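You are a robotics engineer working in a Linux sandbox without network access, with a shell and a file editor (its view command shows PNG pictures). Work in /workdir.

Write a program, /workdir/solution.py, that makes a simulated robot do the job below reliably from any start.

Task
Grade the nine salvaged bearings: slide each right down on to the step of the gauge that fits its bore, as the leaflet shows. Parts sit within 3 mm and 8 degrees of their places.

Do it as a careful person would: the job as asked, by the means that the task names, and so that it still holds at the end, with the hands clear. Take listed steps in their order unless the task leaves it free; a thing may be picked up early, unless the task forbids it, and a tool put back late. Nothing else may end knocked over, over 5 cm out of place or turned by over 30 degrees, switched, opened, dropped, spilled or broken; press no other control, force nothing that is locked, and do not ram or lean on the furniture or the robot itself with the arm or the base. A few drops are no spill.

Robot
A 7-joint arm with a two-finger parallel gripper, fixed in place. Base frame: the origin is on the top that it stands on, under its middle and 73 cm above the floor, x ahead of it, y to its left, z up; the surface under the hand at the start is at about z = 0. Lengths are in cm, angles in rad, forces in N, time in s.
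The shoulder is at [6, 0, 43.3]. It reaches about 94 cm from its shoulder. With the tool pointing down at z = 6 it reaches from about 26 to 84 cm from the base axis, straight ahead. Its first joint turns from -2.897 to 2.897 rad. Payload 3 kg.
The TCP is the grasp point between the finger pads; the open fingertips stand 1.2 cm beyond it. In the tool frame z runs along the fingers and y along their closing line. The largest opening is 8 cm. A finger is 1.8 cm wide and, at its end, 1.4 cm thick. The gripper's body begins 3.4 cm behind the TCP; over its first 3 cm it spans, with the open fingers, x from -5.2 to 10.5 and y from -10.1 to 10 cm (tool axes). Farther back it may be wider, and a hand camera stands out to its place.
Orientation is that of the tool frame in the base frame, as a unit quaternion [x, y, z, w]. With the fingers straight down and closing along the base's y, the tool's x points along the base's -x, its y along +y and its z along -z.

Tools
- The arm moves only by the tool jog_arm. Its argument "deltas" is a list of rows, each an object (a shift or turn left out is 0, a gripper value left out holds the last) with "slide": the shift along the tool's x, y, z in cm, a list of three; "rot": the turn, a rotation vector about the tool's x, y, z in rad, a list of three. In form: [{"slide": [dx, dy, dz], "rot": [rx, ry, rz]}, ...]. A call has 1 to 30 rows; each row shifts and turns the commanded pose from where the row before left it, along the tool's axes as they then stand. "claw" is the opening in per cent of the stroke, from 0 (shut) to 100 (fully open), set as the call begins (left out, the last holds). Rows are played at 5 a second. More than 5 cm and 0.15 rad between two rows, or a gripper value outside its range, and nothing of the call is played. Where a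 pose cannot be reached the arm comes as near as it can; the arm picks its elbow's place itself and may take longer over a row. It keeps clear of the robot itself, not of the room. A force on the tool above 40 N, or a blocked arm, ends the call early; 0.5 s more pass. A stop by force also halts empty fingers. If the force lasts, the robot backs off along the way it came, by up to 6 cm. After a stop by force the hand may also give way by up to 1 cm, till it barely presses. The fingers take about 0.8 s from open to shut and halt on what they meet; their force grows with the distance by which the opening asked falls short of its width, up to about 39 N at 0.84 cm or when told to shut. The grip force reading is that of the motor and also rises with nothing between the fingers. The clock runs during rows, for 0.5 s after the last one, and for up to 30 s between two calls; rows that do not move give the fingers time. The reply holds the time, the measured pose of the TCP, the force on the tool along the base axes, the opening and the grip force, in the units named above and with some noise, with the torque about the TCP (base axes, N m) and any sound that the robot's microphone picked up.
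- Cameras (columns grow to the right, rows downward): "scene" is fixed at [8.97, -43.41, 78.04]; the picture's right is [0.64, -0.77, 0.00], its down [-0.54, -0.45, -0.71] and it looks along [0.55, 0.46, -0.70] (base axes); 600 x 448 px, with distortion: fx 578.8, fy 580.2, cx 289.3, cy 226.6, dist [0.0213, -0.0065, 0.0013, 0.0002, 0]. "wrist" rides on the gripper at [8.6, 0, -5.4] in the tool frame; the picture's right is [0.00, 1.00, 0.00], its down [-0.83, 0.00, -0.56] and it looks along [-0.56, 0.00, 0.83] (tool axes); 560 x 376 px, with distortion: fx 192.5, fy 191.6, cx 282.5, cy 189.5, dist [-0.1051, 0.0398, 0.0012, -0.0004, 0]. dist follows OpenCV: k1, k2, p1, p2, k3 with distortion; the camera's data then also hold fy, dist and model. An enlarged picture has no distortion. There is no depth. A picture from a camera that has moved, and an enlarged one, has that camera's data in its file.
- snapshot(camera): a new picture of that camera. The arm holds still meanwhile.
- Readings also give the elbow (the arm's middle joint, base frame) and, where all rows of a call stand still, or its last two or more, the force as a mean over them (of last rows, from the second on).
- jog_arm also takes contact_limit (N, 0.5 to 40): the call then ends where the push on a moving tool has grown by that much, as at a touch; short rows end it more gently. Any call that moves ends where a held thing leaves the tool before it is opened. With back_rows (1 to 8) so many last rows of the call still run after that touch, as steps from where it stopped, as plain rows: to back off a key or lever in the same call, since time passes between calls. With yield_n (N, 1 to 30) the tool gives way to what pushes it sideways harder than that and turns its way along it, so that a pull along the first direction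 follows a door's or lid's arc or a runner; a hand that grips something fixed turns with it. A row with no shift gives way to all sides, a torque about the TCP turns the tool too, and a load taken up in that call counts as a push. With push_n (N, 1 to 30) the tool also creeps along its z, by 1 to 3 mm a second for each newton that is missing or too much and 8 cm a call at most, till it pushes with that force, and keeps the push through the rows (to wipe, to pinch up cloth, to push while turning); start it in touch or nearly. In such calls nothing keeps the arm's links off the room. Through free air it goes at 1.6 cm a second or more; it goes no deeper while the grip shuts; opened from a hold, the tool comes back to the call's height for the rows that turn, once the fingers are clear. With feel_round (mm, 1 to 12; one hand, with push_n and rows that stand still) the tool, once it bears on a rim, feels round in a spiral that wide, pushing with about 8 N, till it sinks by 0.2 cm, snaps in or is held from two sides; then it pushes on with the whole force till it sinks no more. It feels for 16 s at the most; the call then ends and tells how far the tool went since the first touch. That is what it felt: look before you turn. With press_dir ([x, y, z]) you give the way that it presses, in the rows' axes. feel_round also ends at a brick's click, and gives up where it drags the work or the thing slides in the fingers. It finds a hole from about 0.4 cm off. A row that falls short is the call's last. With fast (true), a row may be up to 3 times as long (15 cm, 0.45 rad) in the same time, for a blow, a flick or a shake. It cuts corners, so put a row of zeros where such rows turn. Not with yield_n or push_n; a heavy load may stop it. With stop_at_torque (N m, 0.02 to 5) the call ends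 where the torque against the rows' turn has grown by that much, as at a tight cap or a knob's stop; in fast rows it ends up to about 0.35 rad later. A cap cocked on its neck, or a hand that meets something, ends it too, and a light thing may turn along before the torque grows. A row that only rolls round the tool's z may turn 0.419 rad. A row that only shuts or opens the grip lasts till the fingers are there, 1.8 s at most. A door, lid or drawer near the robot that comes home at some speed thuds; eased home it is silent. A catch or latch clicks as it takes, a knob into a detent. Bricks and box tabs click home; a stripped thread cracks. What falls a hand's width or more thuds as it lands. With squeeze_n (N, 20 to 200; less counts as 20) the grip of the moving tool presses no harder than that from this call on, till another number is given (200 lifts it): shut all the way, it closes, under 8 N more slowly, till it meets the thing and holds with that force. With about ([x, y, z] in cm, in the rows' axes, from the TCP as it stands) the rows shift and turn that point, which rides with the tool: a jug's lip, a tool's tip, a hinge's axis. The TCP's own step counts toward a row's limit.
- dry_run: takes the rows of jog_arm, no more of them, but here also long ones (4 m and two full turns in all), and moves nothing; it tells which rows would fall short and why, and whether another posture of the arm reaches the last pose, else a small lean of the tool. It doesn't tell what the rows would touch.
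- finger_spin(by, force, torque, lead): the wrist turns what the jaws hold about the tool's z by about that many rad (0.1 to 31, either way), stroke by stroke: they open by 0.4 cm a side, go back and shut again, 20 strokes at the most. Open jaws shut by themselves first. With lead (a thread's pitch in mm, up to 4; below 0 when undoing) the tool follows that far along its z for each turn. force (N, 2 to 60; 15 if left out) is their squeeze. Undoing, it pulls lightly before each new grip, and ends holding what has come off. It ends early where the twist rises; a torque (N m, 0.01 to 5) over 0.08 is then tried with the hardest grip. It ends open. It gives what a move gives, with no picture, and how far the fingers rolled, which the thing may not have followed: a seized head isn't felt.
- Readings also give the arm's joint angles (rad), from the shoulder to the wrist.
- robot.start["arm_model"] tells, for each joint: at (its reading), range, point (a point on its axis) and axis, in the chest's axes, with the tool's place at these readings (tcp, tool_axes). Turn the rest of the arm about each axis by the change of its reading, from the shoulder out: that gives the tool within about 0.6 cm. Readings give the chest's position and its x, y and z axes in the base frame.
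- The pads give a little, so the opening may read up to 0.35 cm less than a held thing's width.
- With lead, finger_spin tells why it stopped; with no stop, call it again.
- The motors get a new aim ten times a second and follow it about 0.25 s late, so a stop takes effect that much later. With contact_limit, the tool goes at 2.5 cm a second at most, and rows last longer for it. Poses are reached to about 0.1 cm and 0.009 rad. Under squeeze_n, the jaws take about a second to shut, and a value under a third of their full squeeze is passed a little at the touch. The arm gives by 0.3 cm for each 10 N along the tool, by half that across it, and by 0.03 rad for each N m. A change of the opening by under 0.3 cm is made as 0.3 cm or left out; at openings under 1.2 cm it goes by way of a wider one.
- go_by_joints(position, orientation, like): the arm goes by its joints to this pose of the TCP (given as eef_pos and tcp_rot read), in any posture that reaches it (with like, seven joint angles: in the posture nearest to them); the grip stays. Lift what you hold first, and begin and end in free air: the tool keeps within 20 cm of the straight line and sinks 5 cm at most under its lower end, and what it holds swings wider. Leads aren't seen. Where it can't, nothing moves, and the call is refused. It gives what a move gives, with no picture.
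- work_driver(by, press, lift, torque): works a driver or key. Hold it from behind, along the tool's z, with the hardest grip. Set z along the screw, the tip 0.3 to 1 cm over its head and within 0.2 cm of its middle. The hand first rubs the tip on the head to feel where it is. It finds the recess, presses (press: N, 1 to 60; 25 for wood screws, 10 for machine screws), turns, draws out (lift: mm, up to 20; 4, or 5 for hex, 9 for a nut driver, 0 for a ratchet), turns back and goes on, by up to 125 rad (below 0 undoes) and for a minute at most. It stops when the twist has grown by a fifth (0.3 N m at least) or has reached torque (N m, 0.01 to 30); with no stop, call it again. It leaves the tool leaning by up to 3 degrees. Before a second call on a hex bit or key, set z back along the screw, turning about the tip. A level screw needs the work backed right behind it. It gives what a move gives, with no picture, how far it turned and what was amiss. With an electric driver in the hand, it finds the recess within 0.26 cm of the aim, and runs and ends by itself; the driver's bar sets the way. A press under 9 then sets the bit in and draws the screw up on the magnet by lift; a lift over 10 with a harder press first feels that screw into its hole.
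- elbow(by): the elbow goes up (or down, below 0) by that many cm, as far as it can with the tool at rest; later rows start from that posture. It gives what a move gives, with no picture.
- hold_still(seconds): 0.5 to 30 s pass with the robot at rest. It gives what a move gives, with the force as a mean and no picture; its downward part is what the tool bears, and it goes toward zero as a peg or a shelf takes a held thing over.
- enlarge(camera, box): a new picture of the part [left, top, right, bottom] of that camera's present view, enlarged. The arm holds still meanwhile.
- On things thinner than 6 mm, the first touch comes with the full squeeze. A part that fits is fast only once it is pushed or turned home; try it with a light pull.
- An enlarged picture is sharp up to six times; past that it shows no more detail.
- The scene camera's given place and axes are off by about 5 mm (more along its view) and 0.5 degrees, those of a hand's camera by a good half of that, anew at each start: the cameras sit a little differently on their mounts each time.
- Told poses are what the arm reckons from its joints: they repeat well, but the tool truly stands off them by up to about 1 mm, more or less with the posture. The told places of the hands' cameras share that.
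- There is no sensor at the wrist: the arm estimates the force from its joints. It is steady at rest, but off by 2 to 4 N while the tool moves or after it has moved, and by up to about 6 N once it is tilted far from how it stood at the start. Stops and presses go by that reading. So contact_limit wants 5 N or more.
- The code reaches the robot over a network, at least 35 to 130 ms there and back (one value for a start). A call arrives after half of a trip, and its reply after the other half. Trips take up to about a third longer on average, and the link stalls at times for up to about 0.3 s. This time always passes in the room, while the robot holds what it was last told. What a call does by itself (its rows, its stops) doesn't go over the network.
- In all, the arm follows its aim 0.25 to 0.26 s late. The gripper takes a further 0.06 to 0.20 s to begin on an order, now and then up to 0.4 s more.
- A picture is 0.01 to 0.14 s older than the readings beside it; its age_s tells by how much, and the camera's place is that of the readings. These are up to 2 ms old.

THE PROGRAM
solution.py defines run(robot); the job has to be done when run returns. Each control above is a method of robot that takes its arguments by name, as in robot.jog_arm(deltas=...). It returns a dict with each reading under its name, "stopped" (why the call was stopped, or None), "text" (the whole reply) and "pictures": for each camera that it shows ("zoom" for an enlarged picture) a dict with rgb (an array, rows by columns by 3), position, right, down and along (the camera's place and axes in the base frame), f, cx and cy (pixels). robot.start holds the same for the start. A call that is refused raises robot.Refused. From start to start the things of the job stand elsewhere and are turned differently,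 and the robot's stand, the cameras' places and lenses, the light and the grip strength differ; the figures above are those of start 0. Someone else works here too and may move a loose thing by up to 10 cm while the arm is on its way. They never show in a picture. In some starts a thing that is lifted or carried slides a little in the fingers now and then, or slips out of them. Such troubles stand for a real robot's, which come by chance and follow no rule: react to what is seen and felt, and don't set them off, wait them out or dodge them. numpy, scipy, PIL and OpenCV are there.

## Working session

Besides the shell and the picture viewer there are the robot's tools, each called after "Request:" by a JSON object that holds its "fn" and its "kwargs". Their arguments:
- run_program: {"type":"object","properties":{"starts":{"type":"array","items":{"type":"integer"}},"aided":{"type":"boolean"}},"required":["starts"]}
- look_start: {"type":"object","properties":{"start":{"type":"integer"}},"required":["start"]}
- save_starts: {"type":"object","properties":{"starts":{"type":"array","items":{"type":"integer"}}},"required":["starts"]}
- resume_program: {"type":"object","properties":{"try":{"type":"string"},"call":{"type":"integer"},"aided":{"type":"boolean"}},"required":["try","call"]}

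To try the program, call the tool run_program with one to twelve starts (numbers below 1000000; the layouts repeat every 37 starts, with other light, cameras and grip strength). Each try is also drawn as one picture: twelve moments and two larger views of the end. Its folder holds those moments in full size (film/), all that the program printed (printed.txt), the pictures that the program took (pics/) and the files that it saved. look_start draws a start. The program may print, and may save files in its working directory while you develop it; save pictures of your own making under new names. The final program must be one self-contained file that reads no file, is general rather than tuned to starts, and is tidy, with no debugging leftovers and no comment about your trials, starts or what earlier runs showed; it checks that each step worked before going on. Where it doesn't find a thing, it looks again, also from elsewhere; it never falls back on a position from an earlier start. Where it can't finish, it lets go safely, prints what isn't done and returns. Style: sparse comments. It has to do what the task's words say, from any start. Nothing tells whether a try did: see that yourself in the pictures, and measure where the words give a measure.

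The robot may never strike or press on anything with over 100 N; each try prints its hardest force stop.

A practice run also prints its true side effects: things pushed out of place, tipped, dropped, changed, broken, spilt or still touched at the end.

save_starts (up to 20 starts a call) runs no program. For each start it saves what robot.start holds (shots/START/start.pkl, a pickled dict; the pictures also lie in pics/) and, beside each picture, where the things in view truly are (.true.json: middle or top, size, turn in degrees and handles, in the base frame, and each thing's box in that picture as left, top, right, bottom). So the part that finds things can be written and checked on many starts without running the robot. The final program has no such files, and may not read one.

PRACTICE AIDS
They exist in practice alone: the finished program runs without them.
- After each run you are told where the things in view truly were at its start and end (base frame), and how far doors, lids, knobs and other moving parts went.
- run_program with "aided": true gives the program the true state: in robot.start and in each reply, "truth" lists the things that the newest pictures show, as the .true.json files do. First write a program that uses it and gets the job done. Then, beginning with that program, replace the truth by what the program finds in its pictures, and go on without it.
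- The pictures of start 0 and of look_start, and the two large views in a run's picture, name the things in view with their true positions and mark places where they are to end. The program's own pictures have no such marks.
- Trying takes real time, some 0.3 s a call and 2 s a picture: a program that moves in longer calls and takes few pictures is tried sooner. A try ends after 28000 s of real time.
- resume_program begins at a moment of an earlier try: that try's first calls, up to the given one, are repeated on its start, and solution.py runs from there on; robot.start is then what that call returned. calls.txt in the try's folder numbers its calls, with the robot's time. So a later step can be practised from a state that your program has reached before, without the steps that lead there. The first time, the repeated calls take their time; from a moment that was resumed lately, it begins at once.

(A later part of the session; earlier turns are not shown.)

Request:
{"fn": "run_program", "kwargs": {"starts": [232,233,234,235,236,237,238,239,240,241,242,243]}}

```text
start 232: the program ran to its end; ended at 433 s after 229 calls; force stops 0; side effects: none; picture: runs/071_start232/film.png
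truly, at the start (base frame, cm): large black bearing middle [81.4, 13.8, 1.9], turned 89.0 degrees; medium red bearing middle [85.5, 1.7, 1.8], turned -116.0 degrees; small blue bearing middle [38.2, -5.5, 1.7], turned -123.0 degrees; large red bearing middle [24.5, 11.2, 0.8], turned 174.0 degrees; medium blue bearing middle [39.5, 13.5, 1.8], turned 0.0 degrees; small black bearing middle [75.4, -0.7, 1.7], turned -147.0 degrees; large blue bearing middle [79.7, -8.4, 1.9], turned 107.0 degrees; medium black bearing middle [32.3, 15.9, 1.8], turned 118.0 degrees; small red bearing middle [33.8, 2.1, 1.6], turned -56.0 degrees; bearing gauge middle [58.0, 6.5, 5.3], turned 0.0 degrees; bearing board middle [58.0, 5.0, 0.6], turned 0.0 degrees
truly, at the end (base frame, cm): large black bearing middle [49.5, 7.0, 4.3], turned 58.0 degrees; medium red bearing middle [49.5, 7.0, 6.2], turned 142.0 degrees; small blue bearing middle [49.5, 7.0, 8.0], turned -93.0 degrees; large red bearing middle [58.0, 7.0, 4.4], turned -141.0 degrees; medium blue bearing middle [58.0, 7.0, 6.4], turned 0.0 degrees; small black bearing middle [58.0, 7.0, 8.2], turned -72.0 degrees; large blue bearing middle [66.5, 7.0, 4.3], turned 62.0 degrees; medium black bearing middle [66.5, 6.9, 6.3], turned 88.0 degrees; small red bearing middle [66.5, 7.0, 7.9], turned -42.0 degrees; bearing gauge middle [58.0, 6.5, 5.3], turned 0.0 degrees; bearing board middle [58.0, 5.0, 0.6], turned 0.0 degrees; leaflet middle [60.5, 36.8, 13.3], turned 14.0 degrees
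medium red bearing: it slipped out of the fingers
All nine bearings are seated.

start 233: the program ran to its end; ended at 403 s after 211 calls; force stops 0; side effects: none; picture: runs/071_start233/film.png
truly, at the start (base frame, cm): large black bearing middle [63.4, -37.1, 1.9], turned -94.0 degrees; medium red bearing middle [67.7, -46.4, 1.8], turned -86.0 degrees; small blue bearing middle [18.1, -22.9, 1.7], turned -146.0 degrees; large red bearing middle [28.7, -6.9, 2.0], turned 99.0 degrees; medium blue bearing middle [37.5, -11.3, 1.8], turned -45.0 degrees; small black bearing middle [56.6, -43.8, 1.7], turned -45.0 degrees; large blue bearing middle [55.6, -52.6, 1.9], turned 12.0 degrees; medium black bearing middle [29.7, 2.3, 0.6], turned -53.0 degrees; small red bearing middle [31.7, -14.1, 1.6], turned -134.0 degrees; leaflet middle [66.8, -9.0, 13.3], turned -57.0 degrees; bearing gauge middle [45.6, -29.3, 5.3], turned -45.0 degrees; bearing board middle [44.5, -30.4, 0.6], turned -45.0 degrees
truly, at the end (base frame, cm): large black bearing middle [39.9, -23.0, 4.3], turned -154.0 degrees; medium red bearing middle [40.0, -23.0, 6.2], turned 139.0 degrees; small blue bearing middle [39.9, -23.0, 8.0], turned -116.0 degrees; large red bearing middle [45.9, -29.0, 4.4], turned 129.0 degrees; medium blue bearing middle [46.0, -29.0, 6.4], turned -30.0 degrees; small black bearing middle [46.0, -29.0, 8.2], turned -30.0 degrees; large blue bearing middle [51.9, -35.0, 4.3], turned -49.0 degrees; medium black bearing middle [52.0, -35.0, 6.3], turned -83.0 degrees; small red bearing middle [52.0, -35.0, 7.9], turned -134.0 degrees; bearing gauge middle [45.6, -29.3, 5.3], turned -45.0 degrees; bearing board middle [44.5, -30.4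, 0.6], turned -45.0 degrees; leaflet middle [66.8, -9.0, 13.3], turned -57.0 degrees
All nine bearings are seated.

start 234: the program ran to its end; ended at 484 s after 245 calls; force stops 0; side effects: none; picture: runs/071_start234/film.png
truly, at the start (base frame, cm): large black bearing middle [70.6, 11.1, 1.9], turned -155.0 degrees; medium red bearing middle [79.1, 1.9, 1.8], turned -119.0 degrees; small blue bearing middle [33.3, -12.7, 1.7], turned 101.0 degrees; large red bearing middle [25.1, -7.1, 2.0], turned 58.0 degrees; medium blue bearing middle [34.5, 8.5, 1.8], turned 0.0 degrees; small black bearing middle [69.8, -1.0, 1.7], turned -165.0 degrees; large blue bearing middle [72.9, -14.2, 1.9], turned 165.0 degrees; medium black bearing middle [23.3, 9.6, 1.8], turned -132.0 degrees; small red bearing middle [37.6, 2.9, 1.6], turned 98.0 degrees; bearing gauge middle [53.0, 1.5, 5.3], turned 0.0 degrees; leaflet middle [55.1, 29.0, 13.3], turned 3.0 degrees; bearing board middle [53.0, 0.0, 0.6], turned 0.0 degrees
truly, at the end (base frame, cm): large black bearing middle [44.5, 2.0, 4.3], turned -139.0 degrees; medium red bearing middle [44.5, 2.0, 6.2], turned 177.0 degrees; small blue bearing middle [44.5, 2.0, 8.0], turned 130.0 degrees; large red bearing middle [53.0, 2.0, 4.4], turned 175.0 degrees; medium blue bearing middle [53.0, 2.0, 6.4], turned 0.0 degrees; small black bearing middle [53.0, 2.0, 8.2], turned -165.0 degrees; large blue bearing middle [61.5, 2.0, 4.3], turned 90.0 degrees; medium black bearing middle [61.5, 2.0, 6.3], turned -162.0 degrees; small red bearing middle [61.5, 2.0, 7.9], turned -52.0 degrees; bearing gauge middle [53.0, 1.5, 5.3], turned 0.0 degrees; bearing board middle [53.0, 0.0, 0.6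], turned 0.0 degrees; leaflet middle [55.1, 29.0, 13.3], turned 3.0 degrees
large black bearing: it slipped out of the fingers
large red bearing: it slipped out of the fingers
medium red bearing: it slipped out of the fingers
All nine bearings are seated.

start 235: the program ran to its end; ended at 422 s after 216 calls; force stops 0; side effects: none; picture: runs/071_start235/film.png
truly, at the start (base frame, cm): large black bearing middle [75.6, 21.2, 1.9], turned 138.0 degrees; medium red bearing middle [81.7, 7.1, 1.8], turned -66.0 degrees; small blue bearing middle [34.4, -5.7, 1.2], turned 40.0 degrees; large red bearing middle [32.8, 13.4, 2.0], turned 118.0 degrees; medium blue bearing middle [41.8, 21.3, 1.8], turned -155.0 degrees; small black bearing middle [79.3, 13.3, 1.7], turned -71.0 degrees; large blue bearing middle [75.9, -5.2, 1.7], turned -93.0 degrees; medium black bearing middle [24.7, 16.6, 0.6], turned 74.0 degrees; small red bearing middle [37.5, 3.4, 1.6], turned 86.0 degrees; bearing gauge middle [58.0, 11.5, 5.3], turned 0.0 degrees; bearing board middle [58.0, 10.0, 0.6], turned 0.0 degrees
truly, at the end (base frame, cm): large black bearing middle [49.5, 11.9, 4.3], turned -87.0 degrees; medium red bearing middle [49.5, 11.9, 6.2], turned -157.0 degrees; small blue bearing middle [49.5, 12.0, 8.0], turned 148.0 degrees; large red bearing middle [58.0, 11.9, 4.4], turned 178.0 degrees; medium blue bearing middle [58.0, 12.0, 6.4], turned 161.0 degrees; small black bearing middle [58.0, 11.9, 8.2], turned 19.0 degrees; large blue bearing middle [66.5, 12.0, 4.3], turned -122.0 degrees; medium black bearing middle [66.5, 11.9, 6.3], turned 74.0 degrees; small red bearing middle [66.5, 11.9, 7.9], turned 85.0 degrees; bearing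 gauge middle [58.0, 11.5, 5.3], turned 0.0 degrees; bearing board middle [58.0, 10.0, 0.6], turned 0.0 degrees; leaflet middle [58.3, 39.7, 13.3], turned -9.0 degrees
All nine bearings are seated.

start 236: the program ran to its end; ended at 423 s after 223 calls; force stops 0; side effects: none; picture: runs/071_start236/film.png
truly, at the start (base frame, cm): large black bearing middle [59.4, 35.4, 1.9], turned 45.0 degrees; medium red bearing middle [70.7, 34.7, 1.8], turned 45.0 degrees; small blue bearing middle [39.7, -5.9, 1.7], turned -172.0 degrees; large red bearing middle [32.0, -3.2, 2.0], turned 5.0 degrees; medium blue bearing middle [32.5, 9.2, 1.8], turned 45.0 degrees; small black bearing middle [65.0, 28.3, 1.7], turned 45.0 degrees; large blue bearing middle [74.0, 28.5, 1.9], turned 153.0 degrees; medium black bearing middle [20.5, 0.2, 0.6], turned 29.0 degrees; small red bearing middle [36.1, 2.7, 1.6], turned -125.0 degrees; bearing gauge middle [50.6, 17.3, 5.3], turned 45.0 degrees; bearing board middle [51.6, 16.3, 0.6], turned 45.0 degrees; leaflet middle [31.2, 38.6, 13.3], turned 53.0 degrees
truly, at the end (base frame, cm): large black bearing middle [44.2, 11.7, 4.3], turned 15.0 degrees; medium red bearing middle [44.2, 11.6, 6.2], turned -61.0 degrees; small blue bearing middle [44.2, 11.7, 8.0], turned -143.0 degrees; large red bearing middle [50.2, 17.7, 4.4], turned 3.0 degrees; medium blue bearing middle [50.2, 17.7, 6.4], turned 62.0 degrees; small black bearing middle [50.2, 17.7, 8.2], turned 42.0 degrees; large blue bearing middle [56.2, 23.7, 4.3], turned -102.0 degrees; medium black bearing middle [56.2, 23.7, 6.3], turned 29.0 degrees; small red bearing middle [56.2, 23.7, 7.9], turned -110.0 degrees; bearing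 gauge middle [50.6, 17.3, 5.3], turned 45.0 degrees; bearing board middle [51.6, 16.3, 0.6], turned 45.0 degrees; leaflet middle [31.2, 38.6, 13.3], turned 53.0 degrees
large red bearing: it slipped out of the fingers
All nine bearings are seated.

start 237: the program ran to its end; ended at 427 s after 222 calls; force stops 0; side effects: none; picture: runs/071_start237/film.png
truly, at the start (base frame, cm): large black bearing middle [79.0, 13.3, 1.9], turned 146.0 degrees; medium red bearing middle [89.4, 4.9, 1.4], turned 33.0 degrees; small blue bearing middle [39.2, -6.5, 1.7], turned 60.0 degrees; large red bearing middle [25.4, -1.8, 1.4], turned -176.0 degrees; medium blue bearing middle [39.1, 16.5, 1.8], turned 21.0 degrees; small black bearing middle [76.0, 4.0, 1.7], turned 0.0 degrees; large blue bearing middle [73.2, -4.2, 1.9], turned -146.0 degrees; medium black bearing middle [32.7, 17.6, 1.8], turned -92.0 degrees; small red bearing middle [34.5, 9.3, 1.6], turned -30.0 degrees; leaflet middle [63.3, 34.3, 13.3], turned 7.0 degrees; bearing gauge middle [58.0, 6.5, 5.3], turned 0.0 degrees
truly, at the end (base frame, cm): large black bearing middle [49.5, 7.0, 4.3], turned 116.0 degrees; medium red bearing middle [49.5, 7.0, 6.2], turned -58.0 degrees; small blue bearing middle [49.5, 7.0, 8.0], turned 90.0 degrees; large red bearing middle [58.0, 7.0, 4.4], turned 94.0 degrees; medium blue bearing middle [58.0, 7.0, 6.4], turned -9.0 degrees; small black bearing middle [58.0, 7.0, 8.2], turned -59.0 degrees; large blue bearing middle [66.5, 7.0, 4.3], turned -116.0 degrees; medium black bearing middle [66.5, 7.0, 6.3], turned -123.0 degrees; small red bearing middle [66.5, 7.0, 7.9], turned -30.0 degrees; bearing gauge middle [58.0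, 6.5, 5.3], turned 0.0 degrees; bearing board middle [58.0, 5.0, 0.6], turned 0.0 degrees; leaflet middle [63.3, 34.3, 13.3], turned 7.0 degrees
small black bearing: it is not where it was seen
All nine bearings are seated.

start 238: the program ran to its end; ended at 391 s after 207 calls; force stops 0; side effects: none; picture: runs/071_start238/film.png
truly, at the start (base frame, cm): large black bearing middle [61.8, -40.7, 1.9], turned 55.0 degrees; medium red bearing middle [62.9, -49.5, 1.8], turned -45.0 degrees; small blue bearing middle [26.9, -23.1, 1.7], turned -65.0 degrees; large red bearing middle [28.8, -12.9, 2.0], turned -46.0 degrees; medium blue bearing middle [37.8, -6.6, 1.8], turned 33.0 degrees; small black bearing middle [52.5, -44.6, 1.7], turned 136.0 degrees; large blue bearing middle [50.6, -54.1, 1.9], turned 109.0 degrees; medium black bearing middle [26.1, -1.0, 0.6], turned 121.0 degrees; small red bearing middle [31.3, -20.6, 1.6], turned 66.0 degrees; leaflet middle [62.7, -4.9, 13.3], turned -52.0 degrees
truly, at the end (base frame, cm): large black bearing middle [39.9, -23.0, 4.3], turned 55.0 degrees; medium red bearing middle [39.9, -23.0, 6.2], turned -148.0 degrees; small blue bearing middle [40.0, -23.0, 8.0], turned -64.0 degrees; large red bearing middle [46.0, -29.0, 4.4], turned 33.0 degrees; medium blue bearing middle [46.0, -29.0, 6.4], turned 33.0 degrees; small black bearing middle [46.0, -29.0, 8.2], turned 151.0 degrees; large blue bearing middle [52.0, -35.0, 4.3], turned 49.0 degrees; medium black bearing middle [52.0, -35.0, 6.3], turned 91.0 degrees; small red bearing middle [52.0, -35.0, 7.9], turned 95.0 degrees; bearing gauge middle [45.6, -29.3, 5.3], turned -45.0 degrees; bearing board middle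 [44.5, -30.4, 0.6], turned -45.0 degrees; leaflet middle [62.7, -4.9, 13.3], turned -52.0 degrees
All nine bearings are seated.

start 239: the program ran to its end; ended at 477 s after 243 calls; force stops 0; side effects: none; picture: runs/071_start239/film.png
truly, at the start (base frame, cm): large black bearing middle [14.5, 65.9, 1.9], turned 23.0 degrees; medium red bearing middle [30.1, 74.6, 1.8], turned 177.0 degrees; small blue bearing middle [40.1, 32.5, 1.4], turned 164.0 degrees; large red bearing middle [29.8, 20.9, 2.0], turned -115.0 degrees; medium blue bearing middle [13.9, 30.3, 1.8], turned -94.0 degrees; small black bearing middle [30.1, 66.0, 1.7], turned -69.0 degrees; large blue bearing middle [38.0, 71.5, 1.9], turned -13.0 degrees; medium black bearing middle [21.9, 26.3, 1.8], turned -24.0 degrees; small red bearing middle [33.8, 29.6, 1.6], turned 21.0 degrees; bearing gauge middle [23.5, 48.0, 5.3], turned 90.0 degrees; bearing board middle [25.0, 48.0, 0.6], turned 90.0 degrees
truly, at the end (base frame, cm): large black bearing middle [23.0, 39.5, 4.3], turned 53.0 degrees; medium red bearing middle [23.0, 39.5, 6.2], turned -3.0 degrees; small blue bearing middle [23.0, 39.5, 8.0], turned 81.0 degrees; large red bearing middle [23.0, 48.0, 4.4], turned -100.0 degrees; medium blue bearing middle [23.0, 48.0, 6.4], turned -101.0 degrees; small black bearing middle [23.0, 48.0, 8.2], turned -69.0 degrees; large blue bearing middle [23.0, 56.5, 4.3], turned 112.0 degrees; medium black bearing middle [23.0, 56.5, 6.3], turned -8.0 degrees; small red bearing middle [23.0, 56.5, 7.9], turned 50.0 degrees; bearing gauge middle [23.5, 48.0, 5.3], turned 90.0 degrees; bearing board middle [25.0, 48.0, 0.6], turned 90.0 degrees; leaflet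 middle [-3.0, 43.7, 13.3], turned 96.0 degrees
large blue bearing: it slipped out of the fingers
medium blue bearing: it slipped out of the fingers
All nine bearings are seated.

start 240: the program ran to its end; ended at 423 s after 214 calls; force stops 0; side effects: none; picture: runs/071_start240/film.png
truly, at the start (base frame, cm): large black bearing middle [60.1, -41.7, 1.9], turned -45.0 degrees; medium red bearing middle [65.2, -49.2, 1.8], turned 4.0 degrees; small blue bearing middle [25.5, -28.4, 1.7], turned 82.0 degrees; large red bearing middle [21.8, -13.7, 2.0], turned 50.0 degrees; medium blue bearing middle [34.6, -13.4, 1.8], turned -53.0 degrees; small black bearing middle [53.3, -48.8, 1.7], turned 9.0 degrees; large blue bearing middle [46.5, -51.6, 1.9], turned -109.0 degrees; medium black bearing middle [28.7, -2.0, 1.4], turned -150.0 degrees; small red bearing middle [28.1, -18.0, 1.6], turned 179.0 degrees; leaflet middle [61.4, -14.0, 13.3], turned -49.0 degrees; bearing gauge middle [42.1, -32.9, 5.3], turned -45.0 degrees; bearing board middle [41.0, -33.9, 0.6], turned -45.0 degrees
truly, at the end (base frame, cm): large black bearing middle [36.4, -26.5, 4.3], turned -15.0 degrees; medium red bearing middle [36.4, -26.5, 6.2], turned 108.0 degrees; small blue bearing middle [36.4, -26.5, 8.0], turned 67.0 degrees; large red bearing middle [42.4, -32.5, 4.4], turned 109.0 degrees; medium blue bearing middle [42.4, -32.5, 6.4], turned -23.0 degrees; small black bearing middle [42.4, -32.5, 8.2], turned -51.0 degrees; large blue bearing middle [48.4, -38.5, 4.3], turned -49.0 degrees; medium black bearing middle [48.4, -38.5, 6.3], turned 142.0 degrees; small red bearing middle [48.5, -38.5, 7.9], turned 179.0 degrees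; bearing gauge middle [42.1, -32.9, 5.3], turned -45.0 degrees; bearing board middle [41.0, -33.9, 0.6], turned -45.0 degrees; leaflet middle [61.4, -14.0, 13.3], turned -49.0 degrees
All nine bearings are seated.

start 241: the program ran to its end; ended at 403 s after 208 calls; force stops 0; side effects: none; picture: runs/071_start241/film.png
truly, at the start (base frame, cm): large black bearing middle [72.5, 15.9, 1.9], turned 38.0 degrees; medium red bearing middle [78.6, 0.3, 1.8], turned 67.0 degrees; small blue bearing middle [31.5, -5.2, 1.7], turned 107.0 degrees; large red bearing middle [26.2, 7.6, 2.0], turned -70.0 degrees; medium blue bearing middle [38.0, 16.8, 1.8], turned -70.0 degrees; small black bearing middle [71.4, 6.4, 1.7], turned -45.0 degrees; large blue bearing middle [69.1, -9.3, 1.9], turned 168.0 degrees; medium black bearing middle [28.0, 15.6, 1.8], turned 18.0 degrees; small red bearing middle [36.6, 7.0, 1.6], turned -73.0 degrees
truly, at the end (base frame, cm): large black bearing middle [44.5, 7.0, 4.3], turned -172.0 degrees; medium red bearing middle [44.5, 7.0, 6.2], turned 7.0 degrees; small blue bearing middle [44.5, 7.0, 8.0], turned 136.0 degrees; large red bearing middle [53.0, 7.0, 4.4], turned 6.0 degrees; medium blue bearing middle [53.0, 7.0, 6.4], turned -40.0 degrees; small black bearing middle [53.0, 7.0, 8.2], turned -45.0 degrees; large blue bearing middle [61.5, 7.0, 4.3], turned 138.0 degrees; medium black bearing middle [61.5, 7.0, 6.3], turned 48.0 degrees; small red bearing middle [61.5, 7.0, 7.9], turned 152.0 degrees; bearing gauge middle [53.0, 6.5, 5.3], turned 0.0 degrees; bearing board middle [53.0, 5.0, 0.6], turned 0.0 degrees; leaflet middle [49.3, 34.6, 13.3], turned 9.0 degrees
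All nine bearings are seated.

start 242: the program ran to its end; ended at 473 s after 246 calls; force stops 0; side effects: none; picture: runs/071_start242/film.png
truly, at the start (base frame, cm): large black bearing middle [80.7, 15.0, 1.9], turned -176.0 degrees; medium red bearing middle [87.0, 7.4, 1.8], turned -27.0 degrees; small blue bearing middle [38.9, -5.1, 1.4], turned 1.0 degrees; large red bearing middle [35.3, 6.0, 2.0], turned 74.0 degrees; medium blue bearing middle [45.6, 23.6, 1.8], turned 18.0 degrees; small black bearing middle [79.3, 9.1, 1.7], turned 90.0 degrees; large blue bearing middle [79.7, -4.0, 1.9], turned 13.0 degrees; medium black bearing middle [29.5, 24.5, 0.6], turned -19.0 degrees; small red bearing middle [43.2, 5.9, 1.6], turned 107.0 degrees; bearing gauge middle [63.0, 11.5, 5.3], turned 0.0 degrees; leaflet middle [59.5, 40.5, 13.3], turned 6.0 degrees; bearing board middle [63.0, 10.0, 0.6], turned 0.0 degrees
truly, at the end (base frame, cm): large black bearing middle [54.5, 11.9, 4.3], turned 4.0 degrees; medium red bearing middle [54.5, 12.0, 6.2], turned 168.0 degrees; small blue bearing middle [54.5, 12.0, 8.0], turned 111.0 degrees; large red bearing middle [63.0, 12.0, 4.4], turned 120.0 degrees; medium blue bearing middle [63.0, 12.0, 6.4], turned 93.0 degrees; small black bearing middle [63.0, 12.0, 8.2], turned 90.0 degrees; large blue bearing middle [71.5, 12.0, 4.3], turned -20.0 degrees; medium black bearing middle [71.5, 12.0, 6.3], turned -27.0 degrees; small red bearing middle [71.5, 12.0, 7.9], turned 156.0 degrees; bearing gauge middle [63.0, 11.5, 5.3], turned 0.0 degrees; bearing board middle [63.0, 10.0, 0.6], turned 0.0 degrees; leaflet middle [59.5, 40.5, 13.3], turned 6.0 degrees
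medium black bearing: it slipped out of the fingers
medium black bearing: it slipped out of the fingers
All nine bearings are seated.

start 243: the program ran to its end; ended at 441 s after 220 calls; force stops 0; side effects: none; picture: runs/071_start243/film.png
truly, at the start (base frame, cm): large black bearing middle [80.6, 19.2, 1.9], turned 35.0 degrees; medium red bearing middle [84.5, 9.5, 1.8], turned 0.0 degrees; small blue bearing middle [36.0, 0.4, 1.7], turned 142.0 degrees; large red bearing middle [30.8, 8.9, 2.0], turned -22.0 degrees; medium blue bearing middle [37.5, 22.5, 1.8], turned -7.0 degrees; small black bearing middle [76.0, 9.0, 1.7], turned 0.0 degrees; large blue bearing middle [74.8, 0.5, 1.9], turned -28.0 degrees; medium black bearing middle [29.8, 16.4, 1.8], turned 138.0 degrees; small red bearing middle [39.0, 5.4, 1.6], turned -176.0 degrees; leaflet middle [44.9, 37.0, 13.3], turned -2.0 degrees; bearing gauge middle [58.0, 11.5, 5.3], turned 0.0 degrees; bearing board middle [58.0, 10.0, 0.6], turned 0.0 degrees
truly, at the end (base frame, cm): large black bearing middle [49.5, 11.9, 4.3], turned -70.0 degrees; medium red bearing middle [49.5, 12.0, 6.2], turned -165.0 degrees; small blue bearing middle [49.5, 12.0, 8.0], turned 157.0 degrees; large red bearing middle [58.0, 11.9, 4.4], turned 22.0 degrees; medium blue bearing middle [58.0, 11.9, 6.4], turned 83.0 degrees; small black bearing middle [58.0, 11.9, 8.2], turned 91.0 degrees; large blue bearing middle [66.5, 12.0, 4.3], turned 17.0 degrees; medium black bearing middle [66.5, 12.0, 6.3], turned 122.0 degrees; small red bearing middle [66.5, 12.0, 7.9], turned -176.0 degrees; bearing gauge middle [58.0, 11.5, 5.3], turned 0.0 degrees; bearing board middle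 [58.0, 10.0, 0.6], turned 0.0 degrees; leaflet middle [44.9, 37.0, 13.3], turned -2.0 degrees
medium red bearing: the fingers did not close on it
All nine bearings are seated.
```

```bash
cat /tmp/bash_jobs.1000/71c2eca4dfee/stdout; ls /tmp/new_* | wc -l
```

```text
2
old
341
/tmp/old_3.txt:   medium black SKEW 2 3.7665020994374325 [75.  45.   0.   0.  -7.5] 0.2267138087867931 70.05562853813171
new
341
/tmp/new_3.txt:   medium black SKEW 2 3.7665020994374325 [75.  45.   0.   0.  -7.5] 0.2267138087867931 67.41146087646484
3 <    medium black SKEW 2 3.7665020994374325 [75.  45.   0.   0.  -7.5] 0.2267138087867931 70.05562853813171
3 >    medium black SKEW 2 3.7665020994374325 [75.  45.   0.   0.  -7.5] 0.2267138087867931 67.41146087646484
4 <    medium black [20.88  8.9   1.68] tilt 23 grasp#0 2.7 [15. 65.] 0.0 S 13 | place#0 ('1.0', 60, 0.0) S 12 maxz 13 miny 7
4 <    small blue   [36.4 -5.3  2.2] tilt  0 grasp#0 1.3 [ 0. 25.] 0.0 S 16 | place#0 ('0.1', 0, 0.0) S 8 maxz 15 miny -4
4 >    medium black [20.88  8.9   1.68] tilt 23 grasp#0 2.8 [15. 60.] 0.0 S 14 | place#0 ('0.9', 45, 0.0) S 16 maxz 15 miny 6
4 >    small blue   [36.4 -5.3  2.2] tilt  0 grasp#0 1.3 [ 0. 25.] 0.0 S 14 | place#0 ('0.1', 0, 0.0) S 8 maxz 15 miny -4
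5 <    large black  [77.  15.4  2.5] tilt  0 grasp#0 2.1 [105.  40.] 0.0 S 21 | place#0 ('1.3', 30, 0.0) S 16 maxz 16 miny 4
5 >    large black  [77.  15.4  2.5] tilt  0 grasp#0 2.2 [120.  40.] 0.0 S 23 | place#0 ('1.4', 30, 0.0) S 20 maxz 16 miny 4
6 <    large black  [ 67.2 -41.7   2.5] tilt  0 grasp#0 2.1 [60. 40.] 0.0 S 11 | place#0 ('1.3', 30, 0.0) S 16 maxz 19 miny 4
6 <    large red    [ 29.7 -15.6   2.7] tilt  0 grasp#0 0.6 [-30.  45.] 0.0 S 9 | place#0 ('1.0', 90, 0.0) S 15 maxz 16 miny 1
6 >    large black  [ 67.2 -41.7   2.5] tilt  0 grasp#0 2.9 [75. 45.] 0.0 S 14 | place#0 ('1.0', 90, 0.0) S 9 maxz 13 miny 7
6 >    large red    [ 29.7 -15.6   2.7] tilt  0 grasp#0 0.6 [-30.  45.] 0.0 S 15 | place#0 ('1.0', 90, 0.0) S 15 maxz 16 miny 1
9 <    large black  [ 53.3 -46.1   2.5] tilt  0 grasp#0 1.7 [30. 45.] 0.0 S 16 | place#0 ('1.3', -90, 0.0) S 32 maxz 16 miny -3
9 <    large red    [  9.6 -21.4   2.7] tilt  0 grasp#0 0.9 [-105.   45.] 0.0 S 6 | place#0 ('1.0', -90, 0.0) S 9 maxz 13 miny -3
9 >    large black  [ 53.3 -46.1   2.5] tilt  0 grasp#0 2.0 [60. 45.] 0.0 S 16 | place#0 ('1.3', 90, 0.0) S 10 maxz 13 miny 7
9 >    large red    [  9.6 -21.4   2.7] tilt  0 grasp#0 1.2 [-105.   45.] 0.0 S 25 | place#0 ('1.0', -90, 0.0) S 9 maxz 13 miny -3
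14 <    large black  [59.4 35.4  2.5] tilt  0 grasp#0 1.4 [90. 45.] 0.0 S 16 | place#0 ('1.1', -90, 0.0) S 24 maxz 16 miny -3
14 <    large red    [32.  -3.2  2.7] tilt  0 grasp#0 1.1 [-60.  45.] 0.0 S 6 | place#0 ('0.8', -90, 0.0) S 11 maxz 16 miny -3
14 <    large blue   [74.  28.5  2.6] tilt  0 grasp#0 1.3 [-75.  45.] 0.0 S 8 | place#0 ('0.4', -30, 0.0) S 14 maxz 13 miny -7
14 >    large black  [59.4 35.4  2.5] tilt  0 grasp#0 1.5 [-15.  40.] 0.0 S 11 | place#0 ('1.1', -30, 0.0) S 12 maxz 19 miny -0
14 >    large red    [32.  -3.2  2.7] tilt  0 grasp#0 1.0 [15. 40.] 0.0 S 10 | place#0 ('1.0', -30, 0.0) S 12 maxz 16 miny -0
14 >    large blue   [74.  28.5  2.6] tilt  0 grasp#0 1.3 [-75.  45.] 0.0 S 15 | place#0 ('0.4', -30, 0.0) S 14 maxz 13 miny -7
19 <    large black  [72.5 15.9  2.5] tilt  0 grasp#0 1.6 [90. 45.] 0.0 S 16 | place#0 ('1.1', 90, 0.0) S 9 maxz 13 miny 7
19 >    large black  [72.5 15.9  2.5] tilt  0 grasp#0 1.7 [-60.  45.] 0.0 S 12 | place#0 ('1.3', 90, 0.0) S 23 maxz 13 miny 7
23 <    large black  [45.2 63.6  2.5] tilt  0 grasp#0 2.8 [150.  40.] 0.0 S 25 | place#0 ('1.3', 30, 0.0) S 17 maxz 19 miny 4
23 <    large red    [18.9 24.   2.7] tilt  0 grasp#0 0.9 [60. 40.] 0.0 S 10 | place#0 ('1.1', 30, 0.0) S 12 maxz 16 miny -1
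23 >    large black  [45.2 63.6  2.5] tilt  0 grasp#0 3.2 [-60.  30.] 0.0 S 11 | place#0 ('3.5', 30, 0.5) S 24 maxz 16 miny 4
23 >    large red    [18.9 24.   2.7] tilt  0 grasp#0 0.8 [60. 40.] 0.0 S 10 | place#0 ('1.1', 30, 0.0) S 12 maxz 16 miny -1
24 <    large black  [59.5 34.1  2.5] tilt  0 grasp#0 1.4 [90. 45.] 0.0 S 15 | place#0 ('1.1', -90, 0.0) S 23 maxz 16 miny -3
24 <    large red    [35.7 -3.7  2.7] tilt  0 grasp#0 0.5 [-15.  45.] 0.0 S 6 | place#0 ('0.8', -90, 0.0) S 10 maxz 16 miny -3
24 >    large black  [59.5 34.1  2.5] tilt  0 grasp#0 1.6 [75. 40.] 0.0 S 14 | place#0 ('1.2', -30, 0.0) S 14 maxz 19 miny -0
24 >    large red    [35.7 -3.7  2.7] tilt  0 grasp#0 0.6 [ 0. 45.] 0.0 S 10 | place#0 ('0.8', -90, 0.0) S 10 maxz 16 miny -3
28 <    large blue   [80.1 -8.9  2.6] tilt  0 grasp#0 1.4 [105.  45.] 0.0 S 10 | place#0 ('0.7', 75, 0.0) S 10 maxz 15 miny -11
28 >    large blue   [80.1 -8.9  2.6] tilt  0 grasp#0 1.6 [90. 45.] 0.0 S 11 | place#0 ('0.6', 75, 0.0) S 9 maxz 15 miny -11
231 <    large black  [ 53.3 -46.1   2.5] tilt  0 grasp#0 1.8 [30. 45.] 0.0 S 14 | place#0 ('1.3', -90, 0.0) S 32 maxz 16 miny -3
231 <    large red    [  9.6 -21.4   2.7] tilt  0 grasp#0 0.9 [-105.   45.] 0.0 S 6 | place#0 ('1.0', -90, 0.0) S 9 maxz 13 miny -3
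231 >    large black  [ 53.3 -46.1   2.5] tilt  0 grasp#0 2.1 [60. 45.] 0.0 S 14 | place#0 ('1.3', 90, 0.0) S 10 maxz 13 miny 7
231 >    large red    [  9.6 -21.4   2.7] tilt  0 grasp#0 1.2 [-105.   45.] 0.0 S 25 | place#0 ('1.0', -90, 0.0) S 9 maxz 13 miny -3
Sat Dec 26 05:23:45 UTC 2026
38
```

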